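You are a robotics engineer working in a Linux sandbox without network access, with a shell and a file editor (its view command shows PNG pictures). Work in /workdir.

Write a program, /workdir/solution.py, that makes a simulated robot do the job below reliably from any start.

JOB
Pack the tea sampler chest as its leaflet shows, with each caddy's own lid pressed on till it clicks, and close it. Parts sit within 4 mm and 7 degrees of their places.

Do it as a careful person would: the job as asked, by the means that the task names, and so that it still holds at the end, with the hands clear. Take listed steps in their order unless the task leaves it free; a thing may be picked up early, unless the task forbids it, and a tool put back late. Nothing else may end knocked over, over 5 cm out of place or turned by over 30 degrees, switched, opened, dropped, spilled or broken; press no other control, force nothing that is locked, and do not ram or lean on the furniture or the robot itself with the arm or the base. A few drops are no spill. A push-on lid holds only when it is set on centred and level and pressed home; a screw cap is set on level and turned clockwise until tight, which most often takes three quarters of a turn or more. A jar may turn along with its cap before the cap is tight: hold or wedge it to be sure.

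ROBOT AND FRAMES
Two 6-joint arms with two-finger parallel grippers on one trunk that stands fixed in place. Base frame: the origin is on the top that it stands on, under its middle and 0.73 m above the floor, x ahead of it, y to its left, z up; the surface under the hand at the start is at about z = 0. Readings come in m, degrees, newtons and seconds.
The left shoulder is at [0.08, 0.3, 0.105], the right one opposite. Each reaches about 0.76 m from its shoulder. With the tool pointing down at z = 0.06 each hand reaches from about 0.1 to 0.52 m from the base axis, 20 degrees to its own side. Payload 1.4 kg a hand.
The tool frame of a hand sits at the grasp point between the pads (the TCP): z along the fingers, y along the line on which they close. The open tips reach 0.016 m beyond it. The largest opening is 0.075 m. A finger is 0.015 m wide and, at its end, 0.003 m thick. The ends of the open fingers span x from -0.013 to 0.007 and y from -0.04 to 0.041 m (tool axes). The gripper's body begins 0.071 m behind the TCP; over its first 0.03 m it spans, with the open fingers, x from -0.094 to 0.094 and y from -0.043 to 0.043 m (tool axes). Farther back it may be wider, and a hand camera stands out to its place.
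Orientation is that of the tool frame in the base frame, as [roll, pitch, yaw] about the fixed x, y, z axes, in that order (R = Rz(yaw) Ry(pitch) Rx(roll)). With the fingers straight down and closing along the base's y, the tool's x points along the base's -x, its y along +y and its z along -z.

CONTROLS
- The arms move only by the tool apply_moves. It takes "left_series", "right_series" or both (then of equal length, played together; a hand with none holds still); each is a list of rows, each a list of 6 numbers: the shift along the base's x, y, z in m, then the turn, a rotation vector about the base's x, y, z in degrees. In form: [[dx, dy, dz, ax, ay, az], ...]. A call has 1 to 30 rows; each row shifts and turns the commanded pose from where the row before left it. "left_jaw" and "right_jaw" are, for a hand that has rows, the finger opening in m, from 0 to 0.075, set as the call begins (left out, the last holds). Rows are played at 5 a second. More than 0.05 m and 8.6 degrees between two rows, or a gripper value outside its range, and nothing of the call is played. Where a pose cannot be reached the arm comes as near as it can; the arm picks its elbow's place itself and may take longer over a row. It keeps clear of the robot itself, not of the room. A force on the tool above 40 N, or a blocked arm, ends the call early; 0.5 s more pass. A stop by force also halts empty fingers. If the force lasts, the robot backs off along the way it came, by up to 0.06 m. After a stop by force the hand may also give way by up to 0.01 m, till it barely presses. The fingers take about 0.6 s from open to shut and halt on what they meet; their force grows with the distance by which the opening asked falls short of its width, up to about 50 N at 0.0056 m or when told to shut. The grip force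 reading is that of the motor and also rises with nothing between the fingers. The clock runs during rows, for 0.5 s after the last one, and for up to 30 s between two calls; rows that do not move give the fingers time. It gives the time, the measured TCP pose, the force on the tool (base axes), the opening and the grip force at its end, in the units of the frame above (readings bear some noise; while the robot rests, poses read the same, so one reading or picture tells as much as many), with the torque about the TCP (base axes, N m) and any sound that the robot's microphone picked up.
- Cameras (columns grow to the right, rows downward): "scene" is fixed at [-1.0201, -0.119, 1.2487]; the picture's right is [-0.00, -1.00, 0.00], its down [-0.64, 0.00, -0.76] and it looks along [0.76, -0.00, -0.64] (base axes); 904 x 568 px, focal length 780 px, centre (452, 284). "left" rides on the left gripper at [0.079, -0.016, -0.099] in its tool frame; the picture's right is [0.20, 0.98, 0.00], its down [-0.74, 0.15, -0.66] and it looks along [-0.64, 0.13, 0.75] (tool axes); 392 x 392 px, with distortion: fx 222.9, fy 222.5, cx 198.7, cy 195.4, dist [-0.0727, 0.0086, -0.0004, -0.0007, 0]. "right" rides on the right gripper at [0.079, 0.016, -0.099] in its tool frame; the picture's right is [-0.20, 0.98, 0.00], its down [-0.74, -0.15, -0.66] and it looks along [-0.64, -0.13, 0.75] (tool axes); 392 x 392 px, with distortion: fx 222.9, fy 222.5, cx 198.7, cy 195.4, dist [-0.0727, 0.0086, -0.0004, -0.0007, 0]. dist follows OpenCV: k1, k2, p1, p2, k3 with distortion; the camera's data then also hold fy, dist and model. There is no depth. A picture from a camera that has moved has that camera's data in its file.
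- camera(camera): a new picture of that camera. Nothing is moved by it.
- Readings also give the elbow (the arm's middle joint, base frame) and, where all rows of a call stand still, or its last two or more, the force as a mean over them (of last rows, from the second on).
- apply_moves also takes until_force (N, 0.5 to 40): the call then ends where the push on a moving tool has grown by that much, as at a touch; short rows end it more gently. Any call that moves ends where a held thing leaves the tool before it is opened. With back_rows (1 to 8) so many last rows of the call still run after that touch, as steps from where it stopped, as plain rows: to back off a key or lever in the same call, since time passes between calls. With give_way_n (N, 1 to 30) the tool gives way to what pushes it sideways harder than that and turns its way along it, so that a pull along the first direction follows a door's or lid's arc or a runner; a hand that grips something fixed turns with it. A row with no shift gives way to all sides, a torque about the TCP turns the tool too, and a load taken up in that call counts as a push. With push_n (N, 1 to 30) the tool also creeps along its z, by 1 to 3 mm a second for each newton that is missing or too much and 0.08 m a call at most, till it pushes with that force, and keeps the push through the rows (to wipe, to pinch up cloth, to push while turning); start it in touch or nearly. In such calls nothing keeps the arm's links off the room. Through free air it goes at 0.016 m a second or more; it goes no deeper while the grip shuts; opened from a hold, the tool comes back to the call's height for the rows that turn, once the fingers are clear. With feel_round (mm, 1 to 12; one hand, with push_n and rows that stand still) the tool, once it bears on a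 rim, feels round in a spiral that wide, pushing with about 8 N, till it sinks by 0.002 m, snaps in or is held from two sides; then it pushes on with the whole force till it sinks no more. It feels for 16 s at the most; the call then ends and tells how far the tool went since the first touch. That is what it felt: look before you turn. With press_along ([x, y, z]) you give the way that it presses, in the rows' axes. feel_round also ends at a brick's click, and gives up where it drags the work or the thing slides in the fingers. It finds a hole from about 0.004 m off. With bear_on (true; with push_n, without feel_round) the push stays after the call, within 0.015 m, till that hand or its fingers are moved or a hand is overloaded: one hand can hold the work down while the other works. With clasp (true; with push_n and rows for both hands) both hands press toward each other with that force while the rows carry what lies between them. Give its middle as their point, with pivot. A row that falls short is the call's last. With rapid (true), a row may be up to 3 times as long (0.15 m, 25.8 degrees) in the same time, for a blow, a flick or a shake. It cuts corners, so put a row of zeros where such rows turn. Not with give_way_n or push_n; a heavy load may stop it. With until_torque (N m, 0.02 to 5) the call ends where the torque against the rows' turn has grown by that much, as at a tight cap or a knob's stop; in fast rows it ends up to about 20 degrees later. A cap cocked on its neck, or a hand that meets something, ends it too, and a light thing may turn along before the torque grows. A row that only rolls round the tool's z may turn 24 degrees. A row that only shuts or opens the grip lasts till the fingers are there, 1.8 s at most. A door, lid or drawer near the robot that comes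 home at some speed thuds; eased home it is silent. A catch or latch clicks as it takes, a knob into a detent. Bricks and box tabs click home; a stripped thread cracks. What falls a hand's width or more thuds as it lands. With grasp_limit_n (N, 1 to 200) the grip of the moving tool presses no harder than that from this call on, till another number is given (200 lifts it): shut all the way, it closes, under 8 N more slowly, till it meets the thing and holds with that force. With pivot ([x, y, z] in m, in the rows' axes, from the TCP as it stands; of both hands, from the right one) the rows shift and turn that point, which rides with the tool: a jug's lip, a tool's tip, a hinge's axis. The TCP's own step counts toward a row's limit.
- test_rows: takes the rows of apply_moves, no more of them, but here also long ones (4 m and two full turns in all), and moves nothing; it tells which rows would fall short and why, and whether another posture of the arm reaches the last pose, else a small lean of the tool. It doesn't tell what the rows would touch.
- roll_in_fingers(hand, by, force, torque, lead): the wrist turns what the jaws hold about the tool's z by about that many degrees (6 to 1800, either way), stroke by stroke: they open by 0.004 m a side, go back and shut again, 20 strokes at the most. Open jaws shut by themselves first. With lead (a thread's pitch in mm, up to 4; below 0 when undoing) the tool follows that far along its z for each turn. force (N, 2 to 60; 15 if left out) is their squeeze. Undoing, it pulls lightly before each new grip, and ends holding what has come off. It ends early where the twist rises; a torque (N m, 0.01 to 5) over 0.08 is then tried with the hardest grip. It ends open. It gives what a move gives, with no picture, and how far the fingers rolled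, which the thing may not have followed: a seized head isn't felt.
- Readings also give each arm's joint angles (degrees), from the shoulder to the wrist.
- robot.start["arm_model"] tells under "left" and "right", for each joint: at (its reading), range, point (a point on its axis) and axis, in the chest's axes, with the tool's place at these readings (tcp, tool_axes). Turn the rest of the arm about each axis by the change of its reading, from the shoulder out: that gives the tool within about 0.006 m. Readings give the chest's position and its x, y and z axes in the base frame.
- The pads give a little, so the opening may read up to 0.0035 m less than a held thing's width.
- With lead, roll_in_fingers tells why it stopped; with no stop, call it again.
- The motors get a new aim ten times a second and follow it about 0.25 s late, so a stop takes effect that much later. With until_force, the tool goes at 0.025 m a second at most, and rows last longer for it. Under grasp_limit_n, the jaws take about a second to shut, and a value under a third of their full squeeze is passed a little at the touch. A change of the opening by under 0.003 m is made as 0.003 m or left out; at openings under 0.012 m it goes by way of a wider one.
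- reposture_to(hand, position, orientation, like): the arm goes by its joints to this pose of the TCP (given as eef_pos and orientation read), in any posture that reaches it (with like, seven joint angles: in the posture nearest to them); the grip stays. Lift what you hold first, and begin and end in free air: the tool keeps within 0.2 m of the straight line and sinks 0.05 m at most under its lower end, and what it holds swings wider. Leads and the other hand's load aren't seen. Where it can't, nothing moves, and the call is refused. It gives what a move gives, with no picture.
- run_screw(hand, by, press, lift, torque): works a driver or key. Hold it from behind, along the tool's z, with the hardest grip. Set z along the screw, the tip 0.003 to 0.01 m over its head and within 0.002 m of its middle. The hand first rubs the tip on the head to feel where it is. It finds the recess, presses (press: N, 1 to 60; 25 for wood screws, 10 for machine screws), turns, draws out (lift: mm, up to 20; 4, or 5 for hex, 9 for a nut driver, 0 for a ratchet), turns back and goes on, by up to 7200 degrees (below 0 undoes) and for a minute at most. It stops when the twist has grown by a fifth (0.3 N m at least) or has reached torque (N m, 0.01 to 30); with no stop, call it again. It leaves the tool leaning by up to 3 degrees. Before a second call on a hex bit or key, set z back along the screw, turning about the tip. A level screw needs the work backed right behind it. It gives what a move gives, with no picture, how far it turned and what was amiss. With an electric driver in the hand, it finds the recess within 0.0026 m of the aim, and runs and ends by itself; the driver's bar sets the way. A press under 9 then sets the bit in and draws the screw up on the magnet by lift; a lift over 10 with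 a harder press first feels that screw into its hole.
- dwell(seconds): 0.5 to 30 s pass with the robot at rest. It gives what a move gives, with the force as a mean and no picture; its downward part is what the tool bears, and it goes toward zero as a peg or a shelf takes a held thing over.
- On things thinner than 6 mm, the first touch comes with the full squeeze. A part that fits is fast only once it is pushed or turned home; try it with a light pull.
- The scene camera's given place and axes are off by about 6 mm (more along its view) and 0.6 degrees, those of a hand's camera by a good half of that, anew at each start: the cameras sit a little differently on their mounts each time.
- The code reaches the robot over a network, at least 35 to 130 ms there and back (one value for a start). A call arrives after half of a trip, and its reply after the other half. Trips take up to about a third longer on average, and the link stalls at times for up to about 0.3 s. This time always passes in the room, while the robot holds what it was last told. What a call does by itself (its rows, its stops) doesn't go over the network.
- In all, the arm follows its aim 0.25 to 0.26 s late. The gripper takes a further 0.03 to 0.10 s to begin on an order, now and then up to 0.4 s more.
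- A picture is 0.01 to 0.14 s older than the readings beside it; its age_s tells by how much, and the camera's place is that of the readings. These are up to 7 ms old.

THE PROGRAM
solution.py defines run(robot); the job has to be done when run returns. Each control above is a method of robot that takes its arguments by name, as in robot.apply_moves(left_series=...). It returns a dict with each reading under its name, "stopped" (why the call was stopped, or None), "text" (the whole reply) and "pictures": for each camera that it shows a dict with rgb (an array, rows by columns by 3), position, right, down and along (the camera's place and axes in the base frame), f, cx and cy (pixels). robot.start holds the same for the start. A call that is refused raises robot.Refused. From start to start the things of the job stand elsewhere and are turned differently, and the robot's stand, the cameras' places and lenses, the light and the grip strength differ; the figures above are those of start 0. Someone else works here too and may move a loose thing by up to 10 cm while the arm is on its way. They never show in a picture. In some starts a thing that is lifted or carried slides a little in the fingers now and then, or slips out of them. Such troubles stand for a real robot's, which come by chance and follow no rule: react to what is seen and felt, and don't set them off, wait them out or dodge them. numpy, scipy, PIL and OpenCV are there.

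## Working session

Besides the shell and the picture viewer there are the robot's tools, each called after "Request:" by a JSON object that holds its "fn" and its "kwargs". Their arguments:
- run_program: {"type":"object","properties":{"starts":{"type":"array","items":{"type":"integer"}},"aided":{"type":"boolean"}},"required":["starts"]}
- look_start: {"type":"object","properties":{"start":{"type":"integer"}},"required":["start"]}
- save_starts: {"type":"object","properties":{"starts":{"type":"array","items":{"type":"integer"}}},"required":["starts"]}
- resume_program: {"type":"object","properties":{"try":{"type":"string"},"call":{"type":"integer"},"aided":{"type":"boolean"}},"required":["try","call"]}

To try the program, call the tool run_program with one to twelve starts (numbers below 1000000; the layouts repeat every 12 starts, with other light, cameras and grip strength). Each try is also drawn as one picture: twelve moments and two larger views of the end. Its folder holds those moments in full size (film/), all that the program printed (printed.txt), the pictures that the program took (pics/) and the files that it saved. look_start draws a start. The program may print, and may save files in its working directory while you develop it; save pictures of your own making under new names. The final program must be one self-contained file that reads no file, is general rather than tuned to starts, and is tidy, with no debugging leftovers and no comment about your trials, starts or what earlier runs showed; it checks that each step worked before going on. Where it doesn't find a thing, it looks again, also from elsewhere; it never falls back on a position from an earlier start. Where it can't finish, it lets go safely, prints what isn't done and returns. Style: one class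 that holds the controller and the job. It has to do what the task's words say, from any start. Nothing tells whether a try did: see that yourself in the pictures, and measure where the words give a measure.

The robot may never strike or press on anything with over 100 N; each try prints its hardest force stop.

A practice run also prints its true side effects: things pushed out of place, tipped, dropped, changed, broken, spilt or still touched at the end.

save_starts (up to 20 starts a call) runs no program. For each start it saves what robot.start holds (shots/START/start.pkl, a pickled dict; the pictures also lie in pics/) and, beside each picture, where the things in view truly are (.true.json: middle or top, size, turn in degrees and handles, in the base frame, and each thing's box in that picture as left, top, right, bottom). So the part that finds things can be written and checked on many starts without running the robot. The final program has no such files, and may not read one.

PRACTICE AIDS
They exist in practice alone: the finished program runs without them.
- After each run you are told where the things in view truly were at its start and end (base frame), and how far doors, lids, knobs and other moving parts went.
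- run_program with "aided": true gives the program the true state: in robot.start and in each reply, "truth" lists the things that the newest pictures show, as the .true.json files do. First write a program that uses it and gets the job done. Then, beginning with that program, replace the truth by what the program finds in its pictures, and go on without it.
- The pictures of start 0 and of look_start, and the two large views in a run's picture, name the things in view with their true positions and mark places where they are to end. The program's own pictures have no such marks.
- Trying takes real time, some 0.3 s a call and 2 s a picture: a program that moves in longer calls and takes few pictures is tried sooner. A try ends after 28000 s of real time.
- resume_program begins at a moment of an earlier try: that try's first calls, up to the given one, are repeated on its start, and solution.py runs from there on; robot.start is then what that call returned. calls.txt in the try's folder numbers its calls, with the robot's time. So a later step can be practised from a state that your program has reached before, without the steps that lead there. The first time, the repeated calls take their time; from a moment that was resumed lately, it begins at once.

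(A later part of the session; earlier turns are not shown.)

```bash
cd /workdir && sed -n 1,420p packer.py
```

```text
"""Packs the tea sampler chest: dividers, caddies, caddy lids, chest lid.

Every part is located by fitting its edges in the pictures of a hand camera.  The same fits
calibrate the arms, whose readings are off by some millimetres and degrees.  Poses are 4 x 4
matrices in metres, shapes are written in millimetres.
"""
from functools import cache
from itertools import product
from types import SimpleNamespace

import cv2
import numpy as np
from numpy.linalg import inv, norm
from scipy.linalg import eigh
from scipy.spatial import ConvexHull
from scipy.spatial.transform import Rotation

MM = 1e-3
DEG = np.pi / 180
MM_DEG = np.array([MM] * 3 + [DEG] * 3)

# Arm: joint limits, dead band from friction and stiffness (N m / rad) of the six joints.
LOWER = np.array([-140, -84, 12, -85, -80, -114]) * DEG
UPPER = np.array([140, 112, 170, 85.5, 80, 114]) * DEG
DEAD_BAND = np.array([0.12, 0.6, 0.45, 0.3, 0.2, 0.3]) * DEG
DRIFT = np.array([3, 3, 3, 0.7, 0.7, 0.7]) * MM_DEG
STIFFNESS = np.array([80, 80, 80, 10, 10, 10.0])
WRIST_TO_TCP = np.array([0.044, 0, 0.1663])
TRAVEL_HEIGHT = 0.088
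PINCH = 0.009
OUT_OF_REACH, PASSABLE = -1000, -20
LEAFLET_LEAN, WALL_BEHIND = 26 * DEG, 135
# Posts of the hands, by direction from the arm's foot (degrees, to its inner side) and distance.
PARKED = {'right': (-15, 0.2, 0.125), 'left': (5, 0.14, 0.125)}
SWEEP = {'right': (-60, 70), 'left': (5, 70)}
SURVEY = {'right': [(10, 0.35, 0), (-15, 0.35, 0), (-38, 0.33, 0), (-20, 0.18, 0), (20, 0.18, 0),
                    (60, 0.17, 0), (62, 0.31, 0), (35, 0.31, 0)],
          'left': [(20, 0.17, 0), (60, 0.17, 0), (55, 0.25, -75), (55, 0.3, 0), (55, 0.25, 75)]}
# Views of the chest: distance before its middle, turn of the hand (None: facing it), height and tilt.
CHEST_VIEWS = [(0.06, None, 0.12, 0), (0, -85, 0.1, 0), (0, 0, 0.14, 0), (0, 85, 0.1, 0), (0.03, None, 0.09, 25)]
RACK_HEIGHT, RACK_PITCH, CHEST_FLOOR = 0.014, 0.033, 0.006
FINGERS_DOWN = np.diag([-1.0, 1, -1])
CAMERA_MOUNT = {'right': [79, 16.2, -99.2, -29.48, -36.24, 96.78],
                'left': [79, -16.2, -99.2, -34.36, -27.96, 74.73]}

# Calibration of an arm, in mm and degrees: joint offsets, sag of joints 2 to 5, play of joint 1,
# shift and turn of the camera on its mount, of the arm's foot, and of the tool in this posture.
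CALIBRATION = np.r_[np.zeros(6), 0.38, 0.35, -0.9, -0.8, 0.12, np.zeros(10), -0.4, np.zeros(7)]
CALIBRATION_SPREAD = np.r_[0.7, 0.7, 0.7, 2.5, 2, 2.5, 0.2, 0.3, 0.3, 0.4, 0.03,
                           3, 3, 3, 0.3, 0.3, 0.3, 3, 3, 2, 0.2, 0.3, 0.5,
                           0.4, 0.4, 0.4, 0.1, 0.1, 0.1]

# How an edge shows: its inner side is paler, darker or painted, it is any step, or a thin line.
PALE, DARK, PAINT, BORDER, STEP, PALE_LINE, DARK_LINE, LINE = range(8)
# The paints in RGB, in a light in which the table looks like TABLE.
TABLE = np.array([160, 120, 82.0])
PAINTS = {'red': [170, 42, 38], 'yellow': [176, 136, 26], 'green': [66, 102, 40],
          'blue': [52, 84, 134], 'purple': [104, 42, 92], 'black': [50, 42, 40]}
SURFACES = {'table': TABLE, 'shade': [110, 82, 58], 'wood': [84, 47, 28], 'paper': [165, 152, 145],
            **PAINTS, 'blue side': [98, 102, 122]}
# The leaflet's plan: each caddy's cell, in mm in the chest's frame, whose plate faces -y.
CELLS = {'red': (-51, 25.5), 'yellow': (0, 25.5), 'green': (51, 25.5),
         'blue': (-51, -25.5), 'purple': (0, -25.5), 'black': (51, -25.5)}
# The kinds of things.  turns: like positions in a full turn; error: how well a fit tells the pose
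# (mm, degrees); level and plan: the height at which it is sought from above, and nested rectangles
# (half length, half width, sign) in which its mark is or is not expected there.
KINDS = {
    'chest': SimpleNamespace(turns=2, error=[0.15, 0.15, 0.2, 0.1, 0.1, 0.07], level=40, mark='ridge', proof=300,
                             plan=[(80, 54, 0, 1), (73, 48, 0, 0), (62, 36, 0, -1)]),
    'divider': SimpleNamespace(turns=2, error=[0.3, 0.1, 0.5, 0.5, 0.3, 0.1], level=39, mark='ridge', proof=200,
                               plan=[(68, 3, 0, -1), (52, 3, 0, 1)], widths={0: 0.004}, leeway=0.02, slack=0.012,
                               slip=[1.5, 0.3, 4, 1, 6, 0.7], pinch=0.022, force=40, hover=0.04, lift=0.045, steepest=20),
    'caddy': SimpleNamespace(turns=4, postures=250, error=[0.4, 0.4, 0.7, 1, 1, 0.7], level=33, mark=None, proof=85,
                             plan=[(45, 45, 0, -1), (34, 34, 0, 0), (24, 24, 0, 1)], widths={0: 0.044}, leeway=0.022, slack=0.004,
                             slip=[0.7, 0.3, 4, 0.7, 3.5, 0.7], pinch=0.0415, force=40, hover=0.04, lift=0.065, steepest=20),
    'lid': SimpleNamespace(turns=24, postures=50, error=[0.3, 0.3, 0.8, 2, 2, 1], level=11, mark=None, proof=50,
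                           plan=[(32, 32, 0, -1), (24, 24, 0, 0), (17, 17, 0, 1)], widths={0: 0.04}, leeway=0.02, slack=0.005,
                           slip=[0.7, 0.3, 2, 1, 4, 0.7], pinch=0.0095, force=35, hover=0.035, lift=0.028, steepest=25),
    'cover': SimpleNamespace(turns=2, postures=250, error=[0.3, 0.3, 0.4, 0.2, 0.2, 0.1], level=30, mark='wood', proof=300,
                             plan=[(115, 90, 0, -1), (95, 70, 0, 0), (85, 60, 0, 1)], widths={0: 0.012, 90: 0.04}, leeway=0.026, slack=0.015,
                             slip=[1.5, 0.3, 4, 1, 6, 0.7], pinch=0.055, force=50, hover=0.035, lift=0.05, steepest=35),
    'jaws': SimpleNamespace(turns=1, slip=np.zeros(6), error=[0.4, 0.3, 0.5, 0.5, 0.5, 0.5])}
LEAF = [(5.6, 35.3), (0.2, 33.4), (-5, 27.2), (-5.2, 19.1), (0.2, 21), (5.4, 27.2)]
LEAFLET_PLAN = [(250, 40, 0, -1), (210, 20, 20, 1)]
# How far a thing may have shifted unnoticed: on the table, and in the fingers.
RESTING = np.array([4, 4, 0.2, 0.2, 0.2, 5.0])
TUMBLED = np.array([15, 15, 15, 20, 20, 20.0])
GRIPPED = np.array([1, 0.3, 1, 0.5, 1, 0.3])
SEATED = np.array([1.5, 1.5, 0.1, 0.2, 0.2, 2])
RELEASED = np.array([0.8, 0.8, 0.2, 0.3, 0.3, 1])
UNUSUAL_POSTURE = np.array([6, 6, 6, 1.5, 1.5, 1.5])
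IN_PLACE = np.array([3, 3, 2, 3, 3, 5])
# Where to aim, in mm, when a thing catches on the rim of its seat.
SEEKING = [(0, 0)] + [(radius * np.cos(angle * DEG), radius * np.sin(angle * DEG))
                      for radius, angles in ((2.2, (0, 180, 60, 240, 120, 300)), (4, range(20, 360, 45)))
                      for angle in angles]
D = dict(lx=78.4, ly=52.85, t=3.6, slot=2.75, rim=30.7, floor=7.4,
         dt=1.95, dl=78.0, ds=52.0, dh=34.0, notch=2.75, nd=17.0,
         cw=21.9, cr=3.0, ch=46.5, nr=17.0, nh=55.3, fr=15.4, lw=17.6, l0=4.8, l1=41.0,
         cap=20.0, caph=13.7, capr=1.0, ring=14.2, lin=17.6,
         vx=85.0, vy=59.5, vh=44.0, wx=71.3, wy=45.7, bar=6.8, hx=20.0, hy=6.0, hh=66.0, vw=5.1,
         f0=8.8, f1=7.0, fz=15.0, ft=3.4, fs=0.95, fo=9.25, fn=5.0, fg=-0.55, fi=3.6)


class TeaChestPacker:
    """The controller of the two arms, and the job."""

    def __init__(self, robot):
        self.robot, self.heard, self.chance = robot, '', np.random.default_rng(0)
        self.state = np.zeros(0)
        self.covariance = np.zeros((0, 0))
        self.arms = {}
        for side, sign in (('right', 1), ('left', -1)):
            self.arms[side] = SimpleNamespace(
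                side=side, sign=sign, foot=np.array([0.06, -0.3 * sign]), joints=None, play=0.0, held=None, grasp=None, parked=False,
                heading=np.zeros(6), last_look=np.zeros(6),
                slot=self.add_unknowns(CALIBRATION, CALIBRATION_SPREAD))
        self.right, self.left = self.arms['right'], self.arms['left']
        self.take_readings(robot.start)
        for arm in self.arms.values():
            arm.command = self.forward(arm, arm.joints)
        self.things, self.nothing = [], self.add_unknowns(np.zeros(6), np.zeros(6))
        self.chest = self.add_thing('chest', 'chest', self.chest_shape())
        self.dividers = [self.add_thing('long divider', 'divider', self.divider_shape(D['dl']))]
        self.dividers += [self.add_thing('short divider', 'divider', self.divider_shape(D['ds']))
                          for _ in range(2)]
        self.caddies = {colour: self.add_thing(colour + ' caddy', 'caddy', self.caddy_shape(colour == 'yellow'), colour)
                        for colour in CELLS}
        self.lids = {colour: self.add_thing(colour + ' lid', 'lid', self.lid_shape(), colour)
                     for colour in CELLS}
        self.cover = self.add_thing('chest lid', 'cover', self.cover_shape())
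        self.packed, self.table = [], None
        self.fixtures = [self.box((-22, 22), (-22, 22), (0, 900)), self.box((-50, 50), (-50, 50), (0, 70))]
        self.fixtures += [self.box((-10, 120), (y - 100, y + 100), (0, 25)) for y in (-300, 300)]

    # ------------------------------------------------------------------ poses

    @staticmethod
    def pose(rotation=np.eye(3), position=(0, 0, 0)):
        result = np.eye(4)
        result[:3, :3], result[:3, 3] = rotation, position
        return result

    def motion(self, vector):
        """The pose of a shift followed by a rotation vector."""
        vector = np.asarray(vector, float)
        return self.pose(cv2.Rodrigues(vector[3:])[0], vector[:3])

    @staticmethod
    def vector(pose):
        return np.r_[pose[:3, 3], Rotation.from_matrix(pose[:3, :3]).as_rotvec()]

    def flat(self, x=0.0, y=0.0, z=0.0, yaw=0.0):
        return self.motion([x, y, z, 0, 0, yaw])

    @staticmethod
    def carry(pose, points):
        return np.asarray(points) @ pose[:3, :3].T + pose[:3, 3]

    @staticmethod
    def yaw_of(pose):
        return np.arctan2(pose[1, 0], pose[0, 0])

    @staticmethod
    def turn(axis, angle):
        return cv2.Rodrigues(np.eye(3)[axis] * angle)[0]

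    def hand_pose(self, position, yaw, tilt=0.0):
        """Fingers down, the camera looking along yaw; a tilt points the fingers that way too."""
        return self.pose(self.turn(2, yaw) @ self.turn(1, -tilt) @ FINGERS_DOWN, position)

    # ------------------------------------------------------------------ arm model

    def forward(self, arm, joints):
        """The tool's pose by the arm's drawing."""
        forearm = joints[1] + joints[2] - np.pi / 2
        pitch = forearm + joints[3] - np.pi / 2
        out = (0.02 + 0.264 * np.sin(joints[1]) + 0.245 * np.cos(forearm)
               + 0.06 * np.sin(forearm) - 0.074 * np.sin(pitch))
        height = (0.105 + 0.264 * np.cos(joints[1]) - 0.245 * np.sin(forearm)
                  + 0.06 * np.cos(forearm) - 0.074 * np.cos(pitch))
        wrist = [0.06 + out * np.cos(joints[0]), -0.3 * arm.sign + out * np.sin(joints[0]), height]
        rotation = (self.turn(2, joints[0]) @ self.turn(1, pitch) @ self.turn(0, joints[4])
                    @ self.turn(2, joints[5]) @ FINGERS_DOWN)
        return self.pose(rotation, wrist + rotation @ WRIST_TO_TCP)

    def inverse(self, arm, pose):
        """The joints for a pose by the arm's drawing, whatever their limits."""
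        x, y, z = pose[:3, 3] - pose[:3, :3] @ WRIST_TO_TCP - [0.06, -0.3 * arm.sign, 0.105]
        azimuth = np.arctan2(y, x)
        local = self.turn(2, -azimuth) @ pose[:3, :3] @ FINGERS_DOWN
        pitch = np.arctan2(local[0, 2], local[2, 2])
        out, up = np.hypot(x, y) - 0.02 + 0.074 * np.sin(pitch), z + 0.074 * np.cos(pitch)
        span, lower, upper = np.hypot(out, up), np.hypot(0.245, 0.06), 0.264
        at_shoulder = np.arccos(np.clip((upper**2 + span**2 - lower**2) / (2 * upper * span), -1, 1))
        at_elbow = np.arccos(np.clip((upper**2 + lower**2 - span**2) / (2 * upper * lower), -1, 1))
        shoulder = np.arctan2(out, up) - at_shoulder
        elbow = np.pi - at_elbow + np.arctan2(0.06, 0.245)
        return np.array([azimuth, shoulder, elbow, pitch - shoulder - elbow + np.pi,
                         -np.arcsin(local[1, 2]), np.arctan2(local[1, 0], local[1, 1])])

    def jacobian(self, arm, joints):
        here = self.forward(arm, joints)
        return np.array([self.difference(self.forward(arm, joints + step), here) / 1e-6
                         for step in 1e-6 * np.eye(6)]).T

    @staticmethod
    def difference(pose, origin):
        """Shift and rotation vector from origin to pose, in base axes."""
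        turn = Rotation.from_matrix(pose[:3, :3] @ origin[:3, :3].T).as_rotvec()
        return np.r_[pose[:3, 3] - origin[:3, 3], turn]

    def displaced(self, pose, step):
        """A pose after a shift and a turn about its own origin, both in base axes."""
        return self.pose(self.motion(step)[:3, :3] @ pose[:3, :3], pose[:3, 3] + step[:3])

    @staticmethod
    def joint_errors(calibration, joints, play):
        """How far the links stand from their motors' readings."""
        loads = [np.sin(joints[1]), np.cos(joints[1] + joints[2] - 1.81) - 1,
                 -np.sin(joints[1:4].sum()), np.sin(joints[4])]
        return (calibration[:6] + np.r_[-calibration[10] * play, calibration[6:10] * loads, 0]) * DEG

    def tool(self, arm, joints=None, calibration=None):
        """The tool's true pose, as far as the arm is calibrated."""
        joints = arm.joints if joints is None else joints
        calibration = self.state[arm.slot] if calibration is None else calibration
        true_joints = joints + self.joint_errors(calibration, joints, arm.play)
        return (self.motion(calibration[17:23] * MM_DEG) @ self.forward(arm, true_joints)
                @ self.motion(calibration[23:] * MM_DEG))

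    def mount(self, arm, calibration=None):
        """The camera's pose in the tool frame."""
        calibration = self.state[arm.slot] if calibration is None else calibration
        return (self.motion(CAMERA_MOUNT[arm.side] * MM_DEG)
                @ self.motion(calibration[11:17] * MM_DEG))

    def solve(self, arm, pose):
        """The joint readings at which the tool truly has this pose."""
        calibration = self.state[arm.slot]
        true_joints = self.inverse(arm, inv(self.motion(calibration[17:23] * MM_DEG)) @ pose
                                   @ inv(self.motion(calibration[23:] * MM_DEG)))
        joints = true_joints - self.joint_errors(calibration, true_joints, arm.play)
        joints = true_joints - self.joint_errors(calibration, joints, arm.play)
        swing = joints[0] - arm.joints[0]
        if abs(swing) > 0.04 * DEG:
            joints[0] += (np.sign(swing) - arm.play) * calibration[10] * DEG
        return joints

    def margin(self, arm, pose):
        """The least distance of a joint from its limit at this pose; negative out of reach."""
        joints = self.solve(arm, pose)
        if joints[2] < 15 * DEG:
            return -1.0
        return min((joints - LOWER).min(), (UPPER - joints).min())

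    # ------------------------------------------------------------------ motion

    def take_readings(self, reply):
        for side, arm in self.arms.items():
            raw = np.array(reply[side + '_joint angles'])[[0, 1, 3, 4, 5, 6]] * DEG
            joints = (raw - [0, 0, 0, 0, np.pi / 2, 0]) * [arm.sign, 1, 1, 1, -arm.sign, -arm.sign]
            turn = Rotation.from_euler('xyz', reply[side + '_orientation'], degrees=True)
            read = self.pose(turn.as_matrix(), reply[side + '_eef_pos'])
            weights = np.array([5, 5, 5, 1, 1, 1.0])
            rows = np.vstack([self.jacobian(arm, joints) * weights[:, None], np.eye(6)])
            miss = np.r_[self.difference(read, self.forward(arm, joints)) * weights, np.zeros(6)]
            joints += np.linalg.lstsq(rows, miss, rcond=None)[0]
            if arm.joints is not None:
                arm.play = np.clip(arm.play + (joints[0] - arm.joints[0]) / (0.12 * DEG), -1, 1)
            arm.joints = joints
            arm.gap = reply[side + '_finger_gap']
            arm.force = np.array(reply.get(side + '_mean force', reply[side + '_ft_force']))
        self.reply = reply
        self.heard += str(reply.get('heard', ''))

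    def play_rows(self, arm, commands, **options):
        """Sends joint commands as rows.  Tells whether all of them were played."""
        rows, last = [], arm.command
        for joints in commands:
            goal = self.forward(arm, joints)
            step = self.difference(goal, last)
            parts = int(max(norm(step[:3]) / 0.049, norm(step[3:]) / (8.5 * DEG))) + 1
            rows += [np.r_[step[:3], step[3:] / DEG] / parts] * parts
            last = goal
        for first in range(0, len(rows), 30):
            series = [row.tolist() for row in rows[first:first + 30]]
            reply = self.robot.apply_moves(**{arm.side + '_series': series}, **options)
            self.take_readings(reply)
            if reply['stopped'] or any('hand' in key for key in reply):
                if self.right.held or self.left.held:
                    self.take_readings(self.robot.dwell(seconds=1))
                arm.command = self.forward(arm, arm.joints)
                self.check_grips()
                return False
        arm.command = last
        self.check_grips()
        return True

    def check_grips(self):
        """Raises LookupError if what a hand should hold is gone."""
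        for arm in self.arms.values():
            thing = arm.held
            if thing and arm.gap < 0.45 * arm.grasp.width:
                pose, arm.held, thing.fallen = self.frame(thing), None, True
                self.attach(thing, None, self.raised(pose, -self.heights(thing, pose).min()), TUMBLED)
                raise LookupError(f'the {thing.name} slipped out of the fingers')

    def follow(self, arm, path, touching=False, **options):
        """Leads the joints along a path, with the lead that their friction needs.

        The robot's own commanded pose drifts, which is made up for after each move in free air.
        """
        commands, last = [], arm.joints
        for joints in path:
            moving = np.abs(joints - last) > 0.03 * DEG
            arm.heading = np.where(moving, np.sign(joints - last), arm.heading)
            last = np.where(moving, joints, last)
            commands.append(np.clip(joints + arm.heading * DEAD_BAND, LOWER - 2 * DEG, UPPER + 2 * DEG))
        done = self.play_rows(arm, commands, **options)
        if done and not touching:
            drift = self.difference(self.forward(arm, arm.joints + arm.heading * DEAD_BAND), arm.command)
            arm.command = self.displaced(arm.command, 0.4 * drift.clip(-DRIFT, DRIFT))
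        return done

    def line(self, arm, start, goal, pace=0.02):
        """The joints along a straight line between two poses, by pace metres a row."""
        step = self.difference(goal, start)
        count = int(max(norm(step[:3]) / pace, norm(step[3:]) / (5 * DEG))) + 2
        shares = (1 - np.cos(np.pi * np.arange(1, count + 1) / count)) / 2
        return [self.solve(arm, self.displaced(start, step * share)) for share in shares]

    def swing(self, arm, start, goal):
        """The joints on an even turn between two poses, which takes the tool round the arm's foot."""
        first, last = self.solve(arm, start), self.solve(arm, goal)
        count = int(max(norm(goal[:3, 3] - start[:3, 3]) / 0.03, abs(last - first).max() / (6 * DEG))) + 2
        shares = np.arange(1, count + 1) / count
        return [first + (last - first) * share for share in (shares + (1 - np.cos(np.pi * shares)) / 2) / 2]

    def move(self, arm, goal, pace=0.02, **options):
        return self.follow(arm, self.line(arm, self.tool(arm), goal, pace), **options)

    def leaned(self, arm, pose):
        """The pose, with the fingers pointed away from the arm's foot as far as the joints need."""
        outward = pose[:2, 3] - arm.foot
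        axis = np.array([outward[1], -outward[0], 0]) / norm(outward)
        choices = [self.pose(cv2.Rodrigues(axis * lean * DEG)[0] @ pose[:3, :3], pose[:3, 3])
                   for lean in range(0, 64, 3)]
        return max(choices, key=lambda choice: min(self.margin(arm, choice), 2 * DEG))

    def raised(self, pose, height):
        return self.flat(z=height) @ pose

    def heights(self, thing, pose):
        return self.carry(pose, thing.shape.hulls[0])[:, 2]

    def headroom(self, pose, points):
        """How far points in the tool frame are above the height at which they clear all things."""
        tops = [self.heights(thing, self.frame(thing)).max() + 0.015 for thing in self.things
                if thing.base is not None and not hasattr(thing.parent, 'joints')]
        return self.carry(pose, points[:, :3])[:, 2].min() - max([TRAVEL_HEIGHT] + tops)

    def aloft(self, arm, pose, sag=0.0):
        """The pose, raised and leaned till the hand and what it holds are above all things, but for a sag."""
        points = self.hand(round(arm.gap, 2)).points[:, :3]
        if arm.held:
            points = np.vstack([points, self.carry(self.in_hand(arm), arm.held.shape.hulls[0])])
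        for _ in range(4):
            lack = -self.headroom(pose, points) - sag
            if lack > 2 * MM:
                pose = self.leaned(arm, self.raised(pose, lack))
        return pose

    def other(self, arm):
        return self.left if arm.side == 'right' else self.right

    def travel(self, arm, goal, **options):
        """Takes the tool over all things to a pose; nearer to the arm's foot if that leaves more room."""
        other, start = self.other(arm), self.tool(arm)
        if not other.parked and not other.held:
            self.park(other)
        arm.parked, step = False, self.difference(goal, start)
        if norm(step[:2]) < 0.012 and norm(step[3:]) < 10 * DEG:
            return self.move(arm, goal, **options)
        first, last = self.aloft(arm, start), self.aloft(arm, goal)
        inner = [self.post(arm, np.clip(azimuth, *SWEEP[arm.side]), np.clip(radius, 0.18, 0.28), 0.12)
                 for azimuth, radius in (self.bearing(arm, first), self.bearing(arm, last))]
        points, solids, swings = self.hand(round(arm.gap, 2)).points, self.fixtures + self.hand_solids(other), []
        for stops in ([first, last], [first, inner[0], last], [first, inner[1], last], [first, *inner, last]):
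            swings.append([joints for leg in zip(stops, stops[1:]) for joints in self.swing(arm, *leg)])
        swing = max(swings, key=lambda swing: min(
            [0.005] + [self.room(self.tool(arm, joints), points, solids) for joints in swing[1:-1]]))
        path = self.line(arm, start, first) if first is not start else []
        path += [self.solve(arm, self.aloft(arm, self.tool(arm, joints), 0.006)) for joints in swing[:-1]] + swing[-1:]
        path += self.line(arm, last, goal) if last is not goal else []
        return self.follow(arm, path, **options)

    def park(self, arm):
        other = self.other(arm)
        was_parked, other.parked = other.parked, True
        try:
            self.travel(arm, self.post(arm, *PARKED[arm.side]))
        finally:
            other.parked = was_parked
        arm.parked = True

    def post(self, arm, azimuth, radius, height, turn=0):
        """A pose over the table, by its direction (degrees, to the arm's inner side) from the foot."""
        azimuth, turn = arm.sign * azimuth * DEG, arm.sign * turn * DEG
        place = arm.foot + radius * np.array([np.cos(azimuth), np.sin(azimuth)])
        tilt = np.arctan2(*-self.in_hand(arm)[0:3:2, 2]).clip(-45 * DEG, 45 * DEG) if arm.held else 0.0
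        return self.aloft(arm, self.leaned(arm, self.hand_pose([*place, height], azimuth + turn, tilt)))

    def set_jaw(self, arm, opening, force=200):
        self.take_readings(self.robot.apply_moves(**{
            arm.side + '_series': [[0.0] * 6] * 3, arm.side + '_jaw': opening, 'grasp_limit_n': force}))

    # ------------------------------------------------------------------ shapes

    @staticmethod
```

```bash
cd /workdir && sed -n 420,860p packer.py
```

```text
    @staticmethod
    def edge(start, end, out, cue, rounding=None, spacing=3.5):
        """Sample points along an edge, as rows: point, tangent, outward side, rounding, cue.

        An edge with a rounding, even of zero, counts only where it is part of the outline.
        """
        start, span = np.array(start, float), np.subtract(end, start)
        count = max(1, round(norm(span) / spacing - 0.7))
        rest = np.r_[span / norm(span), out / norm(out), -1 if rounding is None else rounding * MM, cue]
        points = start + np.outer(np.arange(1, count + 1) / (count + 1), span)
        return np.c_[points * MM, np.tile(rest, (count, 1))]

    def arc(self, radius, height, out, cue, rounding=None):
        """A quarter of a level circle; out gives the radial and the upward part."""
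        rows = []
        for angle in np.arange(5, 90, 10) * DEG:
            radial, along = self.turn(2, angle).T[:2]
            point = radius * radial + [0, 0, height]
            rows.append(self.edge(point - along, point + along, out[0] * radial + [0, 0, out[1]],
                                  cue, rounding))
        return np.vstack(rows)

    def outline(self, x, corners, cue, spacing):
        """The edges of a figure that is drawn anticlockwise, by y and z, on an upright face."""
        corners = np.c_[np.full(len(corners), x), corners]
        return np.vstack([self.edge(start, end, np.cross(end - start, [1, 0, 0]), cue, spacing=spacing)
                          for start, end in zip(corners, np.roll(corners, -1, 0))])

    def moved_edges(self, edges, pose):
        directions = edges[:, 3:9] @ np.kron(np.eye(2), pose[:3, :3].T)
        return np.c_[self.carry(pose, edges[:, :3]), directions, edges[:, 9:]]

    def block(self, x, y, bottom, top, cue, rounding=0.0):
        """A quarter of the outline of an upright block with these half widths."""
        x, y, bottom, top = x - rounding, y - rounding, bottom + rounding, top - rounding
        rows = [self.edge((x, y, bottom), (x, y, top), (1, 1, 0), cue, rounding)]
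        for z, up in ((bottom, -1), (top, 1)):
            rows += [self.edge((0, y, z), (x, y, z), (0, 1, up), cue, rounding),
                     self.edge((x, 0, z), (x, y, z), (1, 0, up), cue, rounding)]
        return np.vstack(rows)

    @staticmethod
    def solid(points):
        """The planes that bound the hull of these points."""
        return np.unique(ConvexHull(np.multiply(points, MM)).equations.round(7), axis=0)

    def shape(self, edges, boxes, drums=()):
        """A thing that is symmetric in x and y, from the edges and boxes of one quarter."""
        flips = [(x, y) for x in (1, -1) for y in (1, -1)]
        edges = np.vstack([np.vstack(edges) * ([x, y, 1] * 3 + [1, 1]) for x, y in flips])
        corners = {frozenset((x * i, y * j, k) for i in (x0 or -x1, x1) for j in (y0 or -y1, y1) for k in z)
                   for x0, x1, y0, y1, *z in boxes for x, y in flips}
        hulls = [sorted(points) for points in corners]
        hulls += [[(radius * np.cos(angle), radius * np.sin(angle), k)
                   for angle in np.arange(12) * np.pi / 6 for k in z] for radius, *z in drums]
        return SimpleNamespace(edges=edges, solids=[self.solid(points) for points in hulls],
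                               hulls=[np.vstack(hulls) * MM], size=np.vstack(hulls).max(0) * MM)

    def chest_shape(self):
        """A dark box with a pale liner, whose slots take the dividers."""
        x, y, top, rim, floor, slot = D['lx'], D['ly'], 40, D['rim'], D['floor'], D['slot']
        in_x, in_y = x - D['t'], y - D['t']
        edges = [self.block(85, 59.5, 0, rim, DARK),
                 self.edge((x, slot, top), (x, in_y, top), (1, 0, 0), PALE),
                 self.edge((in_x, slot, top), (in_x, in_y, top), (-1, 0, 0), PALE),
                 self.edge((in_x, slot, floor), (in_x, in_y, floor), (0, 0, -1), PALE, spacing=7),
                 self.edge((in_x, slot, floor), (in_x, slot, top), (0, -1, 0), PALE),
                 self.edge((in_x, slot, top), (x, slot, top), (0, -1, 0), PALE)]
        for first, last, side in ((0, 25.5 - slot, 1), (in_x, 25.5 + slot, -1)):
            edges += [self.edge((first, y, top), (last, y, top), (0, 1, 0), PALE),
                      self.edge((first, in_y, top), (last, in_y, top), (0, -1, 0), PALE),
                      self.edge((first, in_y, floor), (last, in_y, floor), (0, 0, -1), PALE, spacing=7),
                      self.edge((last, in_y, floor), (last, in_y, top), (side, 0, 0), PALE),
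                      self.edge((last, in_y, top), (last, y, top), (side, 0, 0), PALE)]
        return self.shape(edges, [(x, 85, 0, 59.5, 0, rim), (0, 85, y, 59.5, 0, rim),
                                  (0, 85, 0, 59.5, 0, floor), (in_x, x, slot, y, floor, top),
                                  (0, 25.5 - slot, in_y, y, floor, top),
                                  (25.5 + slot, x, in_y, y, floor, top)])

    def divider_shape(self, x):
        """A board on edge with this half length; the long one has two notches in its top."""
        y, top, notch = D['dt'], D['dh'], D['notch']
        spans = [(0, x)] if x < 60 else [(0, 25.5 - notch), (x, 25.5 + notch)]
        edges = [self.edge((x, -y, top), (x, y, top), (1, 0, 0), PALE, spacing=1.5)]
        for first, last in spans:
            edges += [self.edge((first, y, top), (last, y, top), (0, 1, 0), PALE, spacing=2.5),
                      self.edge((last, -y, top), (last, y, top), (last - first, 0, 0), PALE, spacing=1.5)]
        edges += [self.edge((x, y, 0), (x, y, top), (1, 1, 0), STEP, 0),
                  self.edge((notch, y, 0), (x, y, 0), (0, 1, -1), STEP, 0, spacing=5)]
        return self.shape(edges, [(0, x, 0, y, 0, top)])

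    @cache
    def board_shape(self, x):
        """A divider in any posture: the border and notches of a face; a thin flange hides the other face."""
        y, top, notch = D['dt'], D['dh'], D['notch']
        sides, mouth = ([(notch, -1)], 0) if x < 60 else ([(25.5 - notch, 1), (25.5 + notch, -1)], top)
        edges = [self.edge((0, y, top), (x, y, top), (0, 1, 1), BORDER),
                 self.edge((0, y, 0), (x, y, 0), (0, 1, -1), BORDER),
                 self.edge((x, y, 0), (x, y, top), (1, 1, 0), BORDER)]
        edges += [self.edge((side, y, mouth), (side, y, top / 2), (out, 0, 0), PALE, spacing=1.5)
                  for side, out in sides]
        shape = self.shape(edges, [(0, x, 0, y, 0, top)])
        shape.solids.append(self.box((-x - 3, x + 3), (-0.3, 0.3), (-3, top + 3)))
        return shape

    def caddy_shape(self, dark_print):
        """A square tin with a round neck; each side shows a leaf in a frame."""
        half, body, frame, low, high = D['cw'], D['ch'], D['lw'], D['l0'], D['l1']
        line, patch = (DARK_LINE, DARK) if dark_print else (PALE_LINE, PALE)
        edges = [self.block(half, half, 0, body, PAINT, D['cr']), self.arc(D['fr'], D['nh'], (1, 0), DARK)]
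        boxes = [(0, half, 0, frame + 1, low - 1, high + 1), (0, frame + 1, 0, half, low - 1, high + 1),
                 (0, half - 1.5, 0, half - 1.5, 1.5, body - 1)]
        shape = self.shape(edges, boxes, [(D['nr'], body - 1, D['nh'])])
        label = np.vstack([self.outline(half, [(-frame, low), (frame, low), (frame, high), (-frame, high)], line, 3.5),
                           self.outline(half, LEAF, patch, 1.7)])
        for quarter in range(4):
            shape.edges = np.vstack([shape.edges, self.moved_edges(label, self.flat(yaw=quarter * np.pi / 2))])
        return shape

    def lid_shape(self):
        """A round cap with a thin ring on its top."""
        radius, top, rounding = D['cap'], D['caph'], D['capr']
        edges = [self.arc(radius - rounding, top - rounding, (1, 1), PAINT, rounding),
                 self.arc(radius, 0, (1, -1), PAINT, 0), self.arc(D['ring'], top, (1, 0), LINE),
                 self.edge((0, 0, 0), (0, 0, top), (1, 1, 0), PAINT, radius), self.arc(D['lin'], 0, (1, 0), DARK)]
        return self.shape(edges, [], [(radius - 0.5, 0, top)])

    def cover_shape(self):
        """A dark frame with two windows and a handle on the bar between them."""
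        x, y, top, in_x, in_y, bar, wall = D['vx'], D['vy'], D['vh'], D['wx'], D['wy'], D['bar'], D['vw']
        edges = [self.block(x, y, 0, top, DARK),
                 self.edge((0, in_y, top), (in_x, in_y, top), (0, -1, 0), STEP),
                 self.edge((0, bar, top), (in_x, bar, top), (0, 1, 0), STEP),
                 self.edge((in_x, bar, top), (in_x, in_y, top), (-1, 0, 0), STEP),
                 self.edge((0, y - wall, 0), (x - wall, y - wall, 0), (0, -1, -1), DARK, 0),
                 self.edge((x - wall, 0, 0), (x - wall, y - wall, 0), (-1, 0, -1), DARK, 0),
                 self.block(D['hx'], D['hy'], top, D['hh'], STEP, 1.0)]
        return self.shape(edges, [(x - wall, x, 0, y, 0, top), (0, x, y - wall, y, 0, top), (0, x, 0, bar, top - 5, top),
                                  (in_x, x, 0, y, top - 5, top), (0, x, in_y, y, top - 5, top),
                                  (0, D['hx'] - 0.5, 0, D['hy'] - 0.5, top, D['hh'] - 0.5)])

    def jaws_shape(self, gap):
        """The two fingers and the gripper's body in the tool frame."""
        y, tip = gap / MM / 2 + D['fg'], D['fz']
        inner_tip, inner_root = (-D['f0'], y, tip - 3), (-D['f0'] - 53 * D['fs'], y + D['fi'], tip - 56)
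        outer_tip, outer_bend = (D['f1'], y + D['ft'], tip - 2), (D['fn'], y + D['fo'], -11.5)
        edges = np.vstack([self.edge(inner_tip, inner_root, (-1, -1, 1), DARK, spacing=2),
                           self.edge(outer_tip, outer_bend, (0, 1, 0), DARK, spacing=1.5),
                           self.edge((D['f1'], y, tip), (D['f1'], y + D['ft'], tip), (0, 0, 1), DARK, spacing=1),
                           self.edge((-D['f0'], y, tip), (D['f1'], y, tip), (0, -1, 1), DARK, spacing=2)])
        finger = np.array([inner_tip, inner_root, outer_tip, outer_bend, (-5.5, y, tip), (5.5, y, tip),
                           (5.5, y, -46), (-8.7, y + 36, -46), (-47, y + 36, -46)])
        body = [(x, side, z) for x in (-60, 8) for side in (-94, 94) for z in (-110, -62)]
        return SimpleNamespace(edges=np.vstack([edges, edges * ([1, -1, 1] * 3 + [1, 1])]),
                               hulls=[finger * MM, finger * [1, -1, 1] * MM],
                               solids=[self.solid(points) for points in (finger, finger * [1, -1, 1], body)])

    # ------------------------------------------------------------------ what is known

    def add_unknowns(self, values, spread):
        slot = slice(len(self.state), len(self.state) + len(values))
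        self.state = np.r_[self.state, values]
        self.covariance = np.pad(self.covariance, (0, len(values)))
        self.covariance[slot, slot] = np.diag(np.square(spread))
        return slot

    def add_thing(self, name, kind, shape, colour='black'):
        thing = SimpleNamespace(name=name, kind=kind, shape=shape, colour=colour, parent=None, base=None, home=None, fallen=False,
                                rest=5 * MM if kind == 'divider' else 0.0, handhold=17 * MM if name == 'short divider' else 0.0,
                                slot=self.add_unknowns(np.zeros(6), np.zeros(6)))
        self.things.append(thing)
        return thing

    def frame(self, owner, state=None):
        """The pose of a thing or of an arm's tool; that of the table for None."""
        state = self.state if state is None else state
        if owner is None:
            return np.eye(4)
        if hasattr(owner, 'joints'):
            return self.tool(owner, calibration=state[owner.slot])
        return self.frame(owner.parent, state) @ owner.base @ self.motion(state[owner.slot])

    def attach(self, thing, parent, base, spread, frame=np.eye(4)):
        """Notes that a thing has this pose on a parent, give or take spread in a frame of its own."""
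        thing.parent, thing.base = parent, base
        self.state[thing.slot] = self.covariance[thing.slot] = self.covariance[:, thing.slot] = 0
        self.covariance[thing.slot, thing.slot] = self.variance(spread, frame)

    @staticmethod
    def variance(spread, frame=np.eye(4)):
        """The covariance of shifts and turns (mm, degrees) that are made in a frame."""
        axes = frame[:3, :3]
        effects = np.block([[axes, np.cross(frame[:3, 3], axes, axis=0)], [0 * axes, axes]]) * spread * MM_DEG
        return effects @ effects.T

    def camera_pose(self, arm, state=None):
        state = self.state if state is None else state
        return self.frame(arm, state) @ self.mount(arm, state[arm.slot])

    def seen_from(self, arm, thing, state=None):
        """A thing's pose in the frame of an arm's camera."""
        return inv(self.camera_pose(arm, state)) @ self.frame(thing, state)

    def sensitivity(self, arm, thing, state):
        """How a thing's pose before the camera changes with each unknown."""
        result, here = np.zeros((6, len(state))), inv(self.seen_from(arm, thing, state))
        indices, owner = set(np.r_[arm.slot]), thing
        while owner is not None:
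            indices.update(np.r_[owner.slot])
            owner = getattr(owner, 'parent', None)
        for index in indices:
            changed = state.copy()
            changed[index] += 1e-5
            step = here @ self.seen_from(arm, thing, changed) / 1e-5
            result[:, index] = np.r_[step[:3, 3], step[2, 1], step[0, 2], step[1, 0]]
        return result

    def absorb(self, arm, thing, fit):
        """Updates all unknowns by a fitted pose, as an iterated Kalman filter."""
        state = self.state
        for _ in range(3):
            rows = self.sensitivity(arm, thing, state)
            miss = self.vector(inv(self.seen_from(arm, thing, state)) @ fit.pose) + rows @ (state - self.state)
            shared = self.covariance @ rows.T
            weight = inv(np.eye(6) + fit.information @ (rows @ shared + self.variance(KINDS[thing.kind].error)))
            state = self.state + shared @ weight @ (fit.information @ miss - fit.slope)
            if norm(miss[3:]) < DEG and norm(miss[:3]) < 4 * MM:
                break
        self.state = state
        self.covariance -= shared @ weight @ fit.information @ shared.T
        self.covariance = (self.covariance + self.covariance.T) / 2

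    # ------------------------------------------------------------------ pictures

    def take_picture(self, arm):
        picture = self.robot.camera(camera=arm.side)['pictures'][arm.side]
        kept = 0.9 * np.exp(-norm(arm.joints - arm.last_look) / (25 * DEG))
        arm.last_look, local = arm.joints, slice(arm.slot.stop - 6, arm.slot.stop)
        self.state[local] *= kept
        self.covariance[local] *= kept
        self.covariance[:, local] *= kept
        self.covariance[local, local] += (1 - kept**2) * np.diag(CALIBRATION_SPREAD[-6:]**2)
        arm = SimpleNamespace(**vars(arm))
        jaws = SimpleNamespace(kind='jaws', shape=self.jaws_shape(arm.gap), colour='black',
                               parent=arm, base=np.eye(4), slot=self.nothing)
        rgb = cv2.GaussianBlur(picture['rgb'].astype(np.float32), (0, 0), 0.6)
        tones, cast = self.tone(rgb[:len(rgb) * 2 // 3:4, ::4]), np.zeros(3)
        for _ in range(2):
            table = self.nearest_surface(tones - cast) < 2
            if table.mean() > 0.1:
                cast = np.median(tones[table], axis=0) - self.tone(TABLE)
        return SimpleNamespace(arm=arm, jaws=jaws, rgb=rgb, cast=cast, surfaces=None, lens=picture['dist'],
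                               focal=np.array([picture['f'], picture['fy']]),
                               centre=np.array([picture['cx'], picture['cy']]) - 0.5)

    @staticmethod
    def tone(rgb):
        """Colours on a scale on which light and shade count little."""
        logs = np.log(rgb + 10)
        return logs - 0.65 * logs.mean(-1, keepdims=True)

    def nearest_surface(self, tones):
        return norm(tones[..., None, :] - self.tone(np.array(list(SURFACES.values()))), axis=-1).argmin(-1)

    @staticmethod
    def project(view, points):
        depth = np.maximum(points[..., 2], 1e-3)
        x, y = points[..., 0] / depth, points[..., 1] / depth
        square = np.minimum(x * x + y * y, 4)
        k1, k2, p1, p2, _ = view.lens
        scale = 1 + k1 * square + k2 * square**2 + 2 * p1 * y + 2 * p2 * x
        return np.stack([x * scale + p2 * square, y * scale + p1 * square], -1) * view.focal + view.centre

    @staticmethod
    def inside(view, pixels):
        return ((pixels > 3) & (pixels < np.array(view.rgb.shape[1::-1]) - 4)).all(-1)

    @staticmethod
    def sample(view, pixels):
        return cv2.remap(view.rgb, pixels.astype(np.float32), None, cv2.INTER_CUBIC,
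                         borderMode=cv2.BORDER_REPLICATE).clip(0)

    @staticmethod
    def placed_solids(shape, pose, margin):
        return [planes @ inv(pose) - [0, 0, 0, margin] for planes in shape.solids]

    @staticmethod
    def rides_on(thing, holder):
        while thing is not None and thing is not holder:
            thing = getattr(thing, 'parent', None)
        return thing is not None

    def assembly(self, thing):
        """The shape of a thing with what rides on it: dividers add their edges, all else only hides."""
        edges, solids = [thing.shape.edges], list(thing.shape.solids)
        for rider in self.things:
            if self.rides_on(rider.parent, thing):
                pose = inv(self.frame(thing)) @ self.frame(rider)
                solids += self.placed_solids(rider.shape, pose, 0 if rider.kind == 'divider' else MM)
                if rider.kind == 'divider':
                    edges.append(self.moved_edges(rider.shape.edges, pose))
        return SimpleNamespace(edges=np.vstack(edges), solids=solids)

    def obstacles(self, view, thing):
        """The solids, in the camera's frame, that may hide a thing."""
        camera, giver = self.camera_pose(view.arm), self.other(view.arm)
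        solids = [planes @ camera for planes in self.hand_solids(giver)] if giver.held else []
        for other in self.things + [view.jaws]:
            if other.base is not None and not self.rides_on(other, thing):
                solids += self.placed_solids(other.shape, inv(camera) @ self.frame(other),
                                             2 * MM if other is view.jaws else 0.5 * MM)
        return solids

    @staticmethod
    def hidden(points, solids):
        """Which points have a solid between themselves and the camera."""
        planes = np.vstack(solids)
        firsts = np.cumsum([0] + [len(solid) for solid in solids[:-1]])
        slopes = points @ planes[:, :3].T + 1e-12
        crossings = -planes[:, 3] / slopes
        entries = np.maximum.reduceat(np.where(slopes < 0, crossings, 0).clip(0), firsts, axis=1)
        exits = np.minimum.reduceat(np.where(slopes > 0, crossings, 1).clip(None, 1), firsts, axis=1)
        return (entries < exits).any(1)

    def visible_edges(self, view, shape, pose, obstacles):
        """A shape's edge points that the picture shows, with their tangents, outward normals and cues."""
        edges, rotation = shape.edges, pose[:3, :3]
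        points, tangents = self.carry(pose, edges[:, :3]), edges[:, 3:6] @ rotation.T
        normals = np.cross(tangents, points)
        normals /= norm(normals, axis=1)[:, None]
        facing = (normals * (edges[:, 6:9] @ rotation.T)).sum(1)
        normals *= np.sign(facing)[:, None]
        points += edges[:, 9:10].clip(0) * normals
        least = np.where(edges[:, 9] >= 0, 0.707, np.where(edges[:, 10] >= PALE_LINE, 0.3, 0.15))
        shown = (abs(facing) > least) & self.inside(view, self.project(view, points))
        solids = obstacles + self.placed_solids(shape, pose, -0.2 * MM)
        if solids:
            shown[shown] = ~self.hidden(points[shown], solids)
        return points[shown], tangents[shown], normals[shown], edges[shown, 10].astype(int)

    def find_edges(self, view, shape, colour, pose, obstacles, reach):
        """Searches across each visible edge, reach pixels to either side.

        Returns how far outside of the model each was found, how that changes with the pose,
        and how clear it is.
        """
        points, tangents, normals, cues = self.visible_edges(view, shape, pose, obstacles)
        if not len(points):
            return np.zeros(0), np.zeros((0, 6)), np.zeros(0)
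        pixels = self.project(view, points)
        lens = np.stack([self.project(view, points + step) - pixels for step in 1e-5 * np.eye(3)], -1) / 1e-5
        along = np.einsum('nij,nj->ni', lens, tangents)
        along /= norm(along, axis=1)[:, None]
        across = along[:, ::-1] * [-1, 1]
        across *= np.sign(np.einsum('ni,nij,nj->n', across, lens, normals))[:, None]
        steps = np.arange(-reach - 4, reach + 4.1, 0.5)
        grid = pixels[:, None] + steps[:, None] * across[:, None]
        profile = sum(self.sample(view, grid + side * along[:, None]) for side in (-1.3, 0, 1.3)) / 3
        tones, steps = self.tone(profile) - view.cast, steps[8:-8]

        def at(shift, series=profile):
            return series[:, int(7 + 2 * shift):][:, :len(steps) + 2]

        fall, ridge = at(-0.5) - at(0.5), (at(0) - (at(-2) + at(2)) / 2) / 2
        change = np.where(cues[:, None, None] >= PALE_LINE, ridge, fall)
        strength = norm(change, axis=2) / 3**0.5
        change /= at(0) + 10
        paler = change.sum(2) / (3**0.5 * norm(change, axis=2) + 1e-9)
        foreign = norm(tones - self.tone(np.array(PAINTS[colour])), axis=2)
        painted = ((np.minimum(at(1.5, foreign), at(3.5, foreign)) - at(-1.5, foreign))
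                   / (norm(at(1.5, tones) - at(-1.5, tones), axis=2) + 1e-9))
        painted = -paler if colour == 'black' else painted + 0.2
        agreement = np.choose(cues[:, None], [paler, -paler, painted, 1, 1, paler, -paler, 1])
        clarity = strength * (1.5 * agreement - 0.3).clip(0, 1)
        before, middle, after = strength[:, :-2], strength[:, 1:-1], strength[:, 2:]
        clarity = clarity[:, 1:-1] * (middle >= before) * (middle >= after)
        best = np.arange(len(points)), np.argmax(clarity * np.exp(-0.5 * (steps / reach)**2), 1)
        offsets = steps[best[1]] + 0.25 * (before - after)[best] / np.minimum((before - 2 * middle + after)[best], -1e-6)
        offsets -= 0.22 * np.sign(fall[:, 1:-1].sum(2)[best]) * (cues < PALE_LINE)

        gradients = np.einsum('ni,nij->nj', across, lens) @ pose[:3, :3]
        rows = np.c_[gradients, np.cross(self.carry(inv(pose), points), gradients)]
        weights = np.minimum(clarity[best] / 8, 1) * (clarity[best] > 1.8) * ((cues < STEP) | (reach < 6))
        return np.where(weights > 0, offsets, 0), rows, weights

    @staticmethod
    def shows_face(pose):
        """Whether a divider with this pose before the camera is seen from the side rather than edge on."""
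        return abs(pose[:3, 1] @ pose[:3, 3]) > 0.25 * norm(pose[:3, 3])

    def fit_pose(self, view, thing, start, covariance, reaches, guess=np.zeros(6)):
        """Fits a thing's pose before the camera to the picture, from a start of this covariance."""
        pose, prior = start @ self.motion(guess), inv(covariance)
        shape, obstacles = self.assembly(thing), self.obstacles(view, thing)
        if thing.kind == 'divider' and thing.fallen and self.shows_face(pose):
            shape = self.board_shape(thing.shape.size[0] / MM)
        elif thing.kind == 'divider' and thing.parent is None:
            obstacles.append(np.array([[0, 0, 1, -RACK_HEIGHT]]) @ self.camera_pose(view.arm))
        for reach in reaches:
            offsets, rows, clarity = self.find_edges(view, shape, thing.colour, pose, obstacles, reach)
            rows[:, 5] *= thing.kind != 'lid'
            drift, step = self.vector(inv(start) @ pose), np.zeros(6)
            for softness in (0.5, 0.3, 0.2, 0.2):
                misses = offsets - rows @ step
                weighted = rows.T * clarity / (1 + (misses / (softness * reach))**2) / (0.25 * reach)**2
                step = np.linalg.solve(weighted @ rows + prior, weighted @ offsets - prior @ drift)
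            pose = pose @ self.motion(step)
        misses = offsets - rows @ step
        matched = (clarity > 0) & (abs(misses) < max(0.9, 0.25 * reach))
        level = rows[:, :2] / (norm(rows[:, :3], axis=1)[:, None] + 1e-9)
        share = eigh(level[matched].T @ level[matched] + np.eye(2), level.T @ level + np.eye(2))[0][0]
        evidence = np.where(matched, clarity, -1) @ norm(rows[:, :3], axis=1) * 3.5 * MM
        return SimpleNamespace(view=view, pose=pose, information=weighted @ rows, slope=-weighted @ misses,
                               matched=matched.sum(), share=share, evidence=evidence,
                               surprise=(drift + step) @ prior @ (drift + step))

    # ------------------------------------------------------------------ finding things

    def silhouette(self, view, thing, pose):
        """The pixels that a thing covers at a pose before the camera."""
        mask = np.zeros(view.rgb.shape[:2], np.uint8)
        for hull in thing.shape.hulls:
            points = self.carry(pose, hull)
            if points[:, 2].min() > 0.02:
                cv2.fillConvexPoly(mask, cv2.convexHull(self.project(view, points).astype(np.int32)), 1)
        return mask

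    def uncovered(self, view, thing, things=None):
        """The pixels that show neither the gripper nor one of the known things, other than this one."""
        mask = np.ones(view.rgb.shape[:2], np.uint8)
        mask[int(0.75 * len(mask)):] = 0
        for other in (self.things if things is None else things) + [view.jaws]:
            if other.base is not None and not self.rides_on(other, thing):
                mask &= 1 - self.silhouette(view, other, self.seen_from(view.arm, other))
        return cv2.erode(mask, np.ones((7, 7)))

    def has_colour(self, view, thing, pose):
        """Whether a caddy or lid at a pose before the camera shows its own paint.  Sheen is white, and left out."""
        if KINDS[thing.kind].mark:
            return True
        mask = cv2.erode(self.silhouette(view, thing, pose), np.ones((3, 3))) & self.uncovered(view, thing, [])
```

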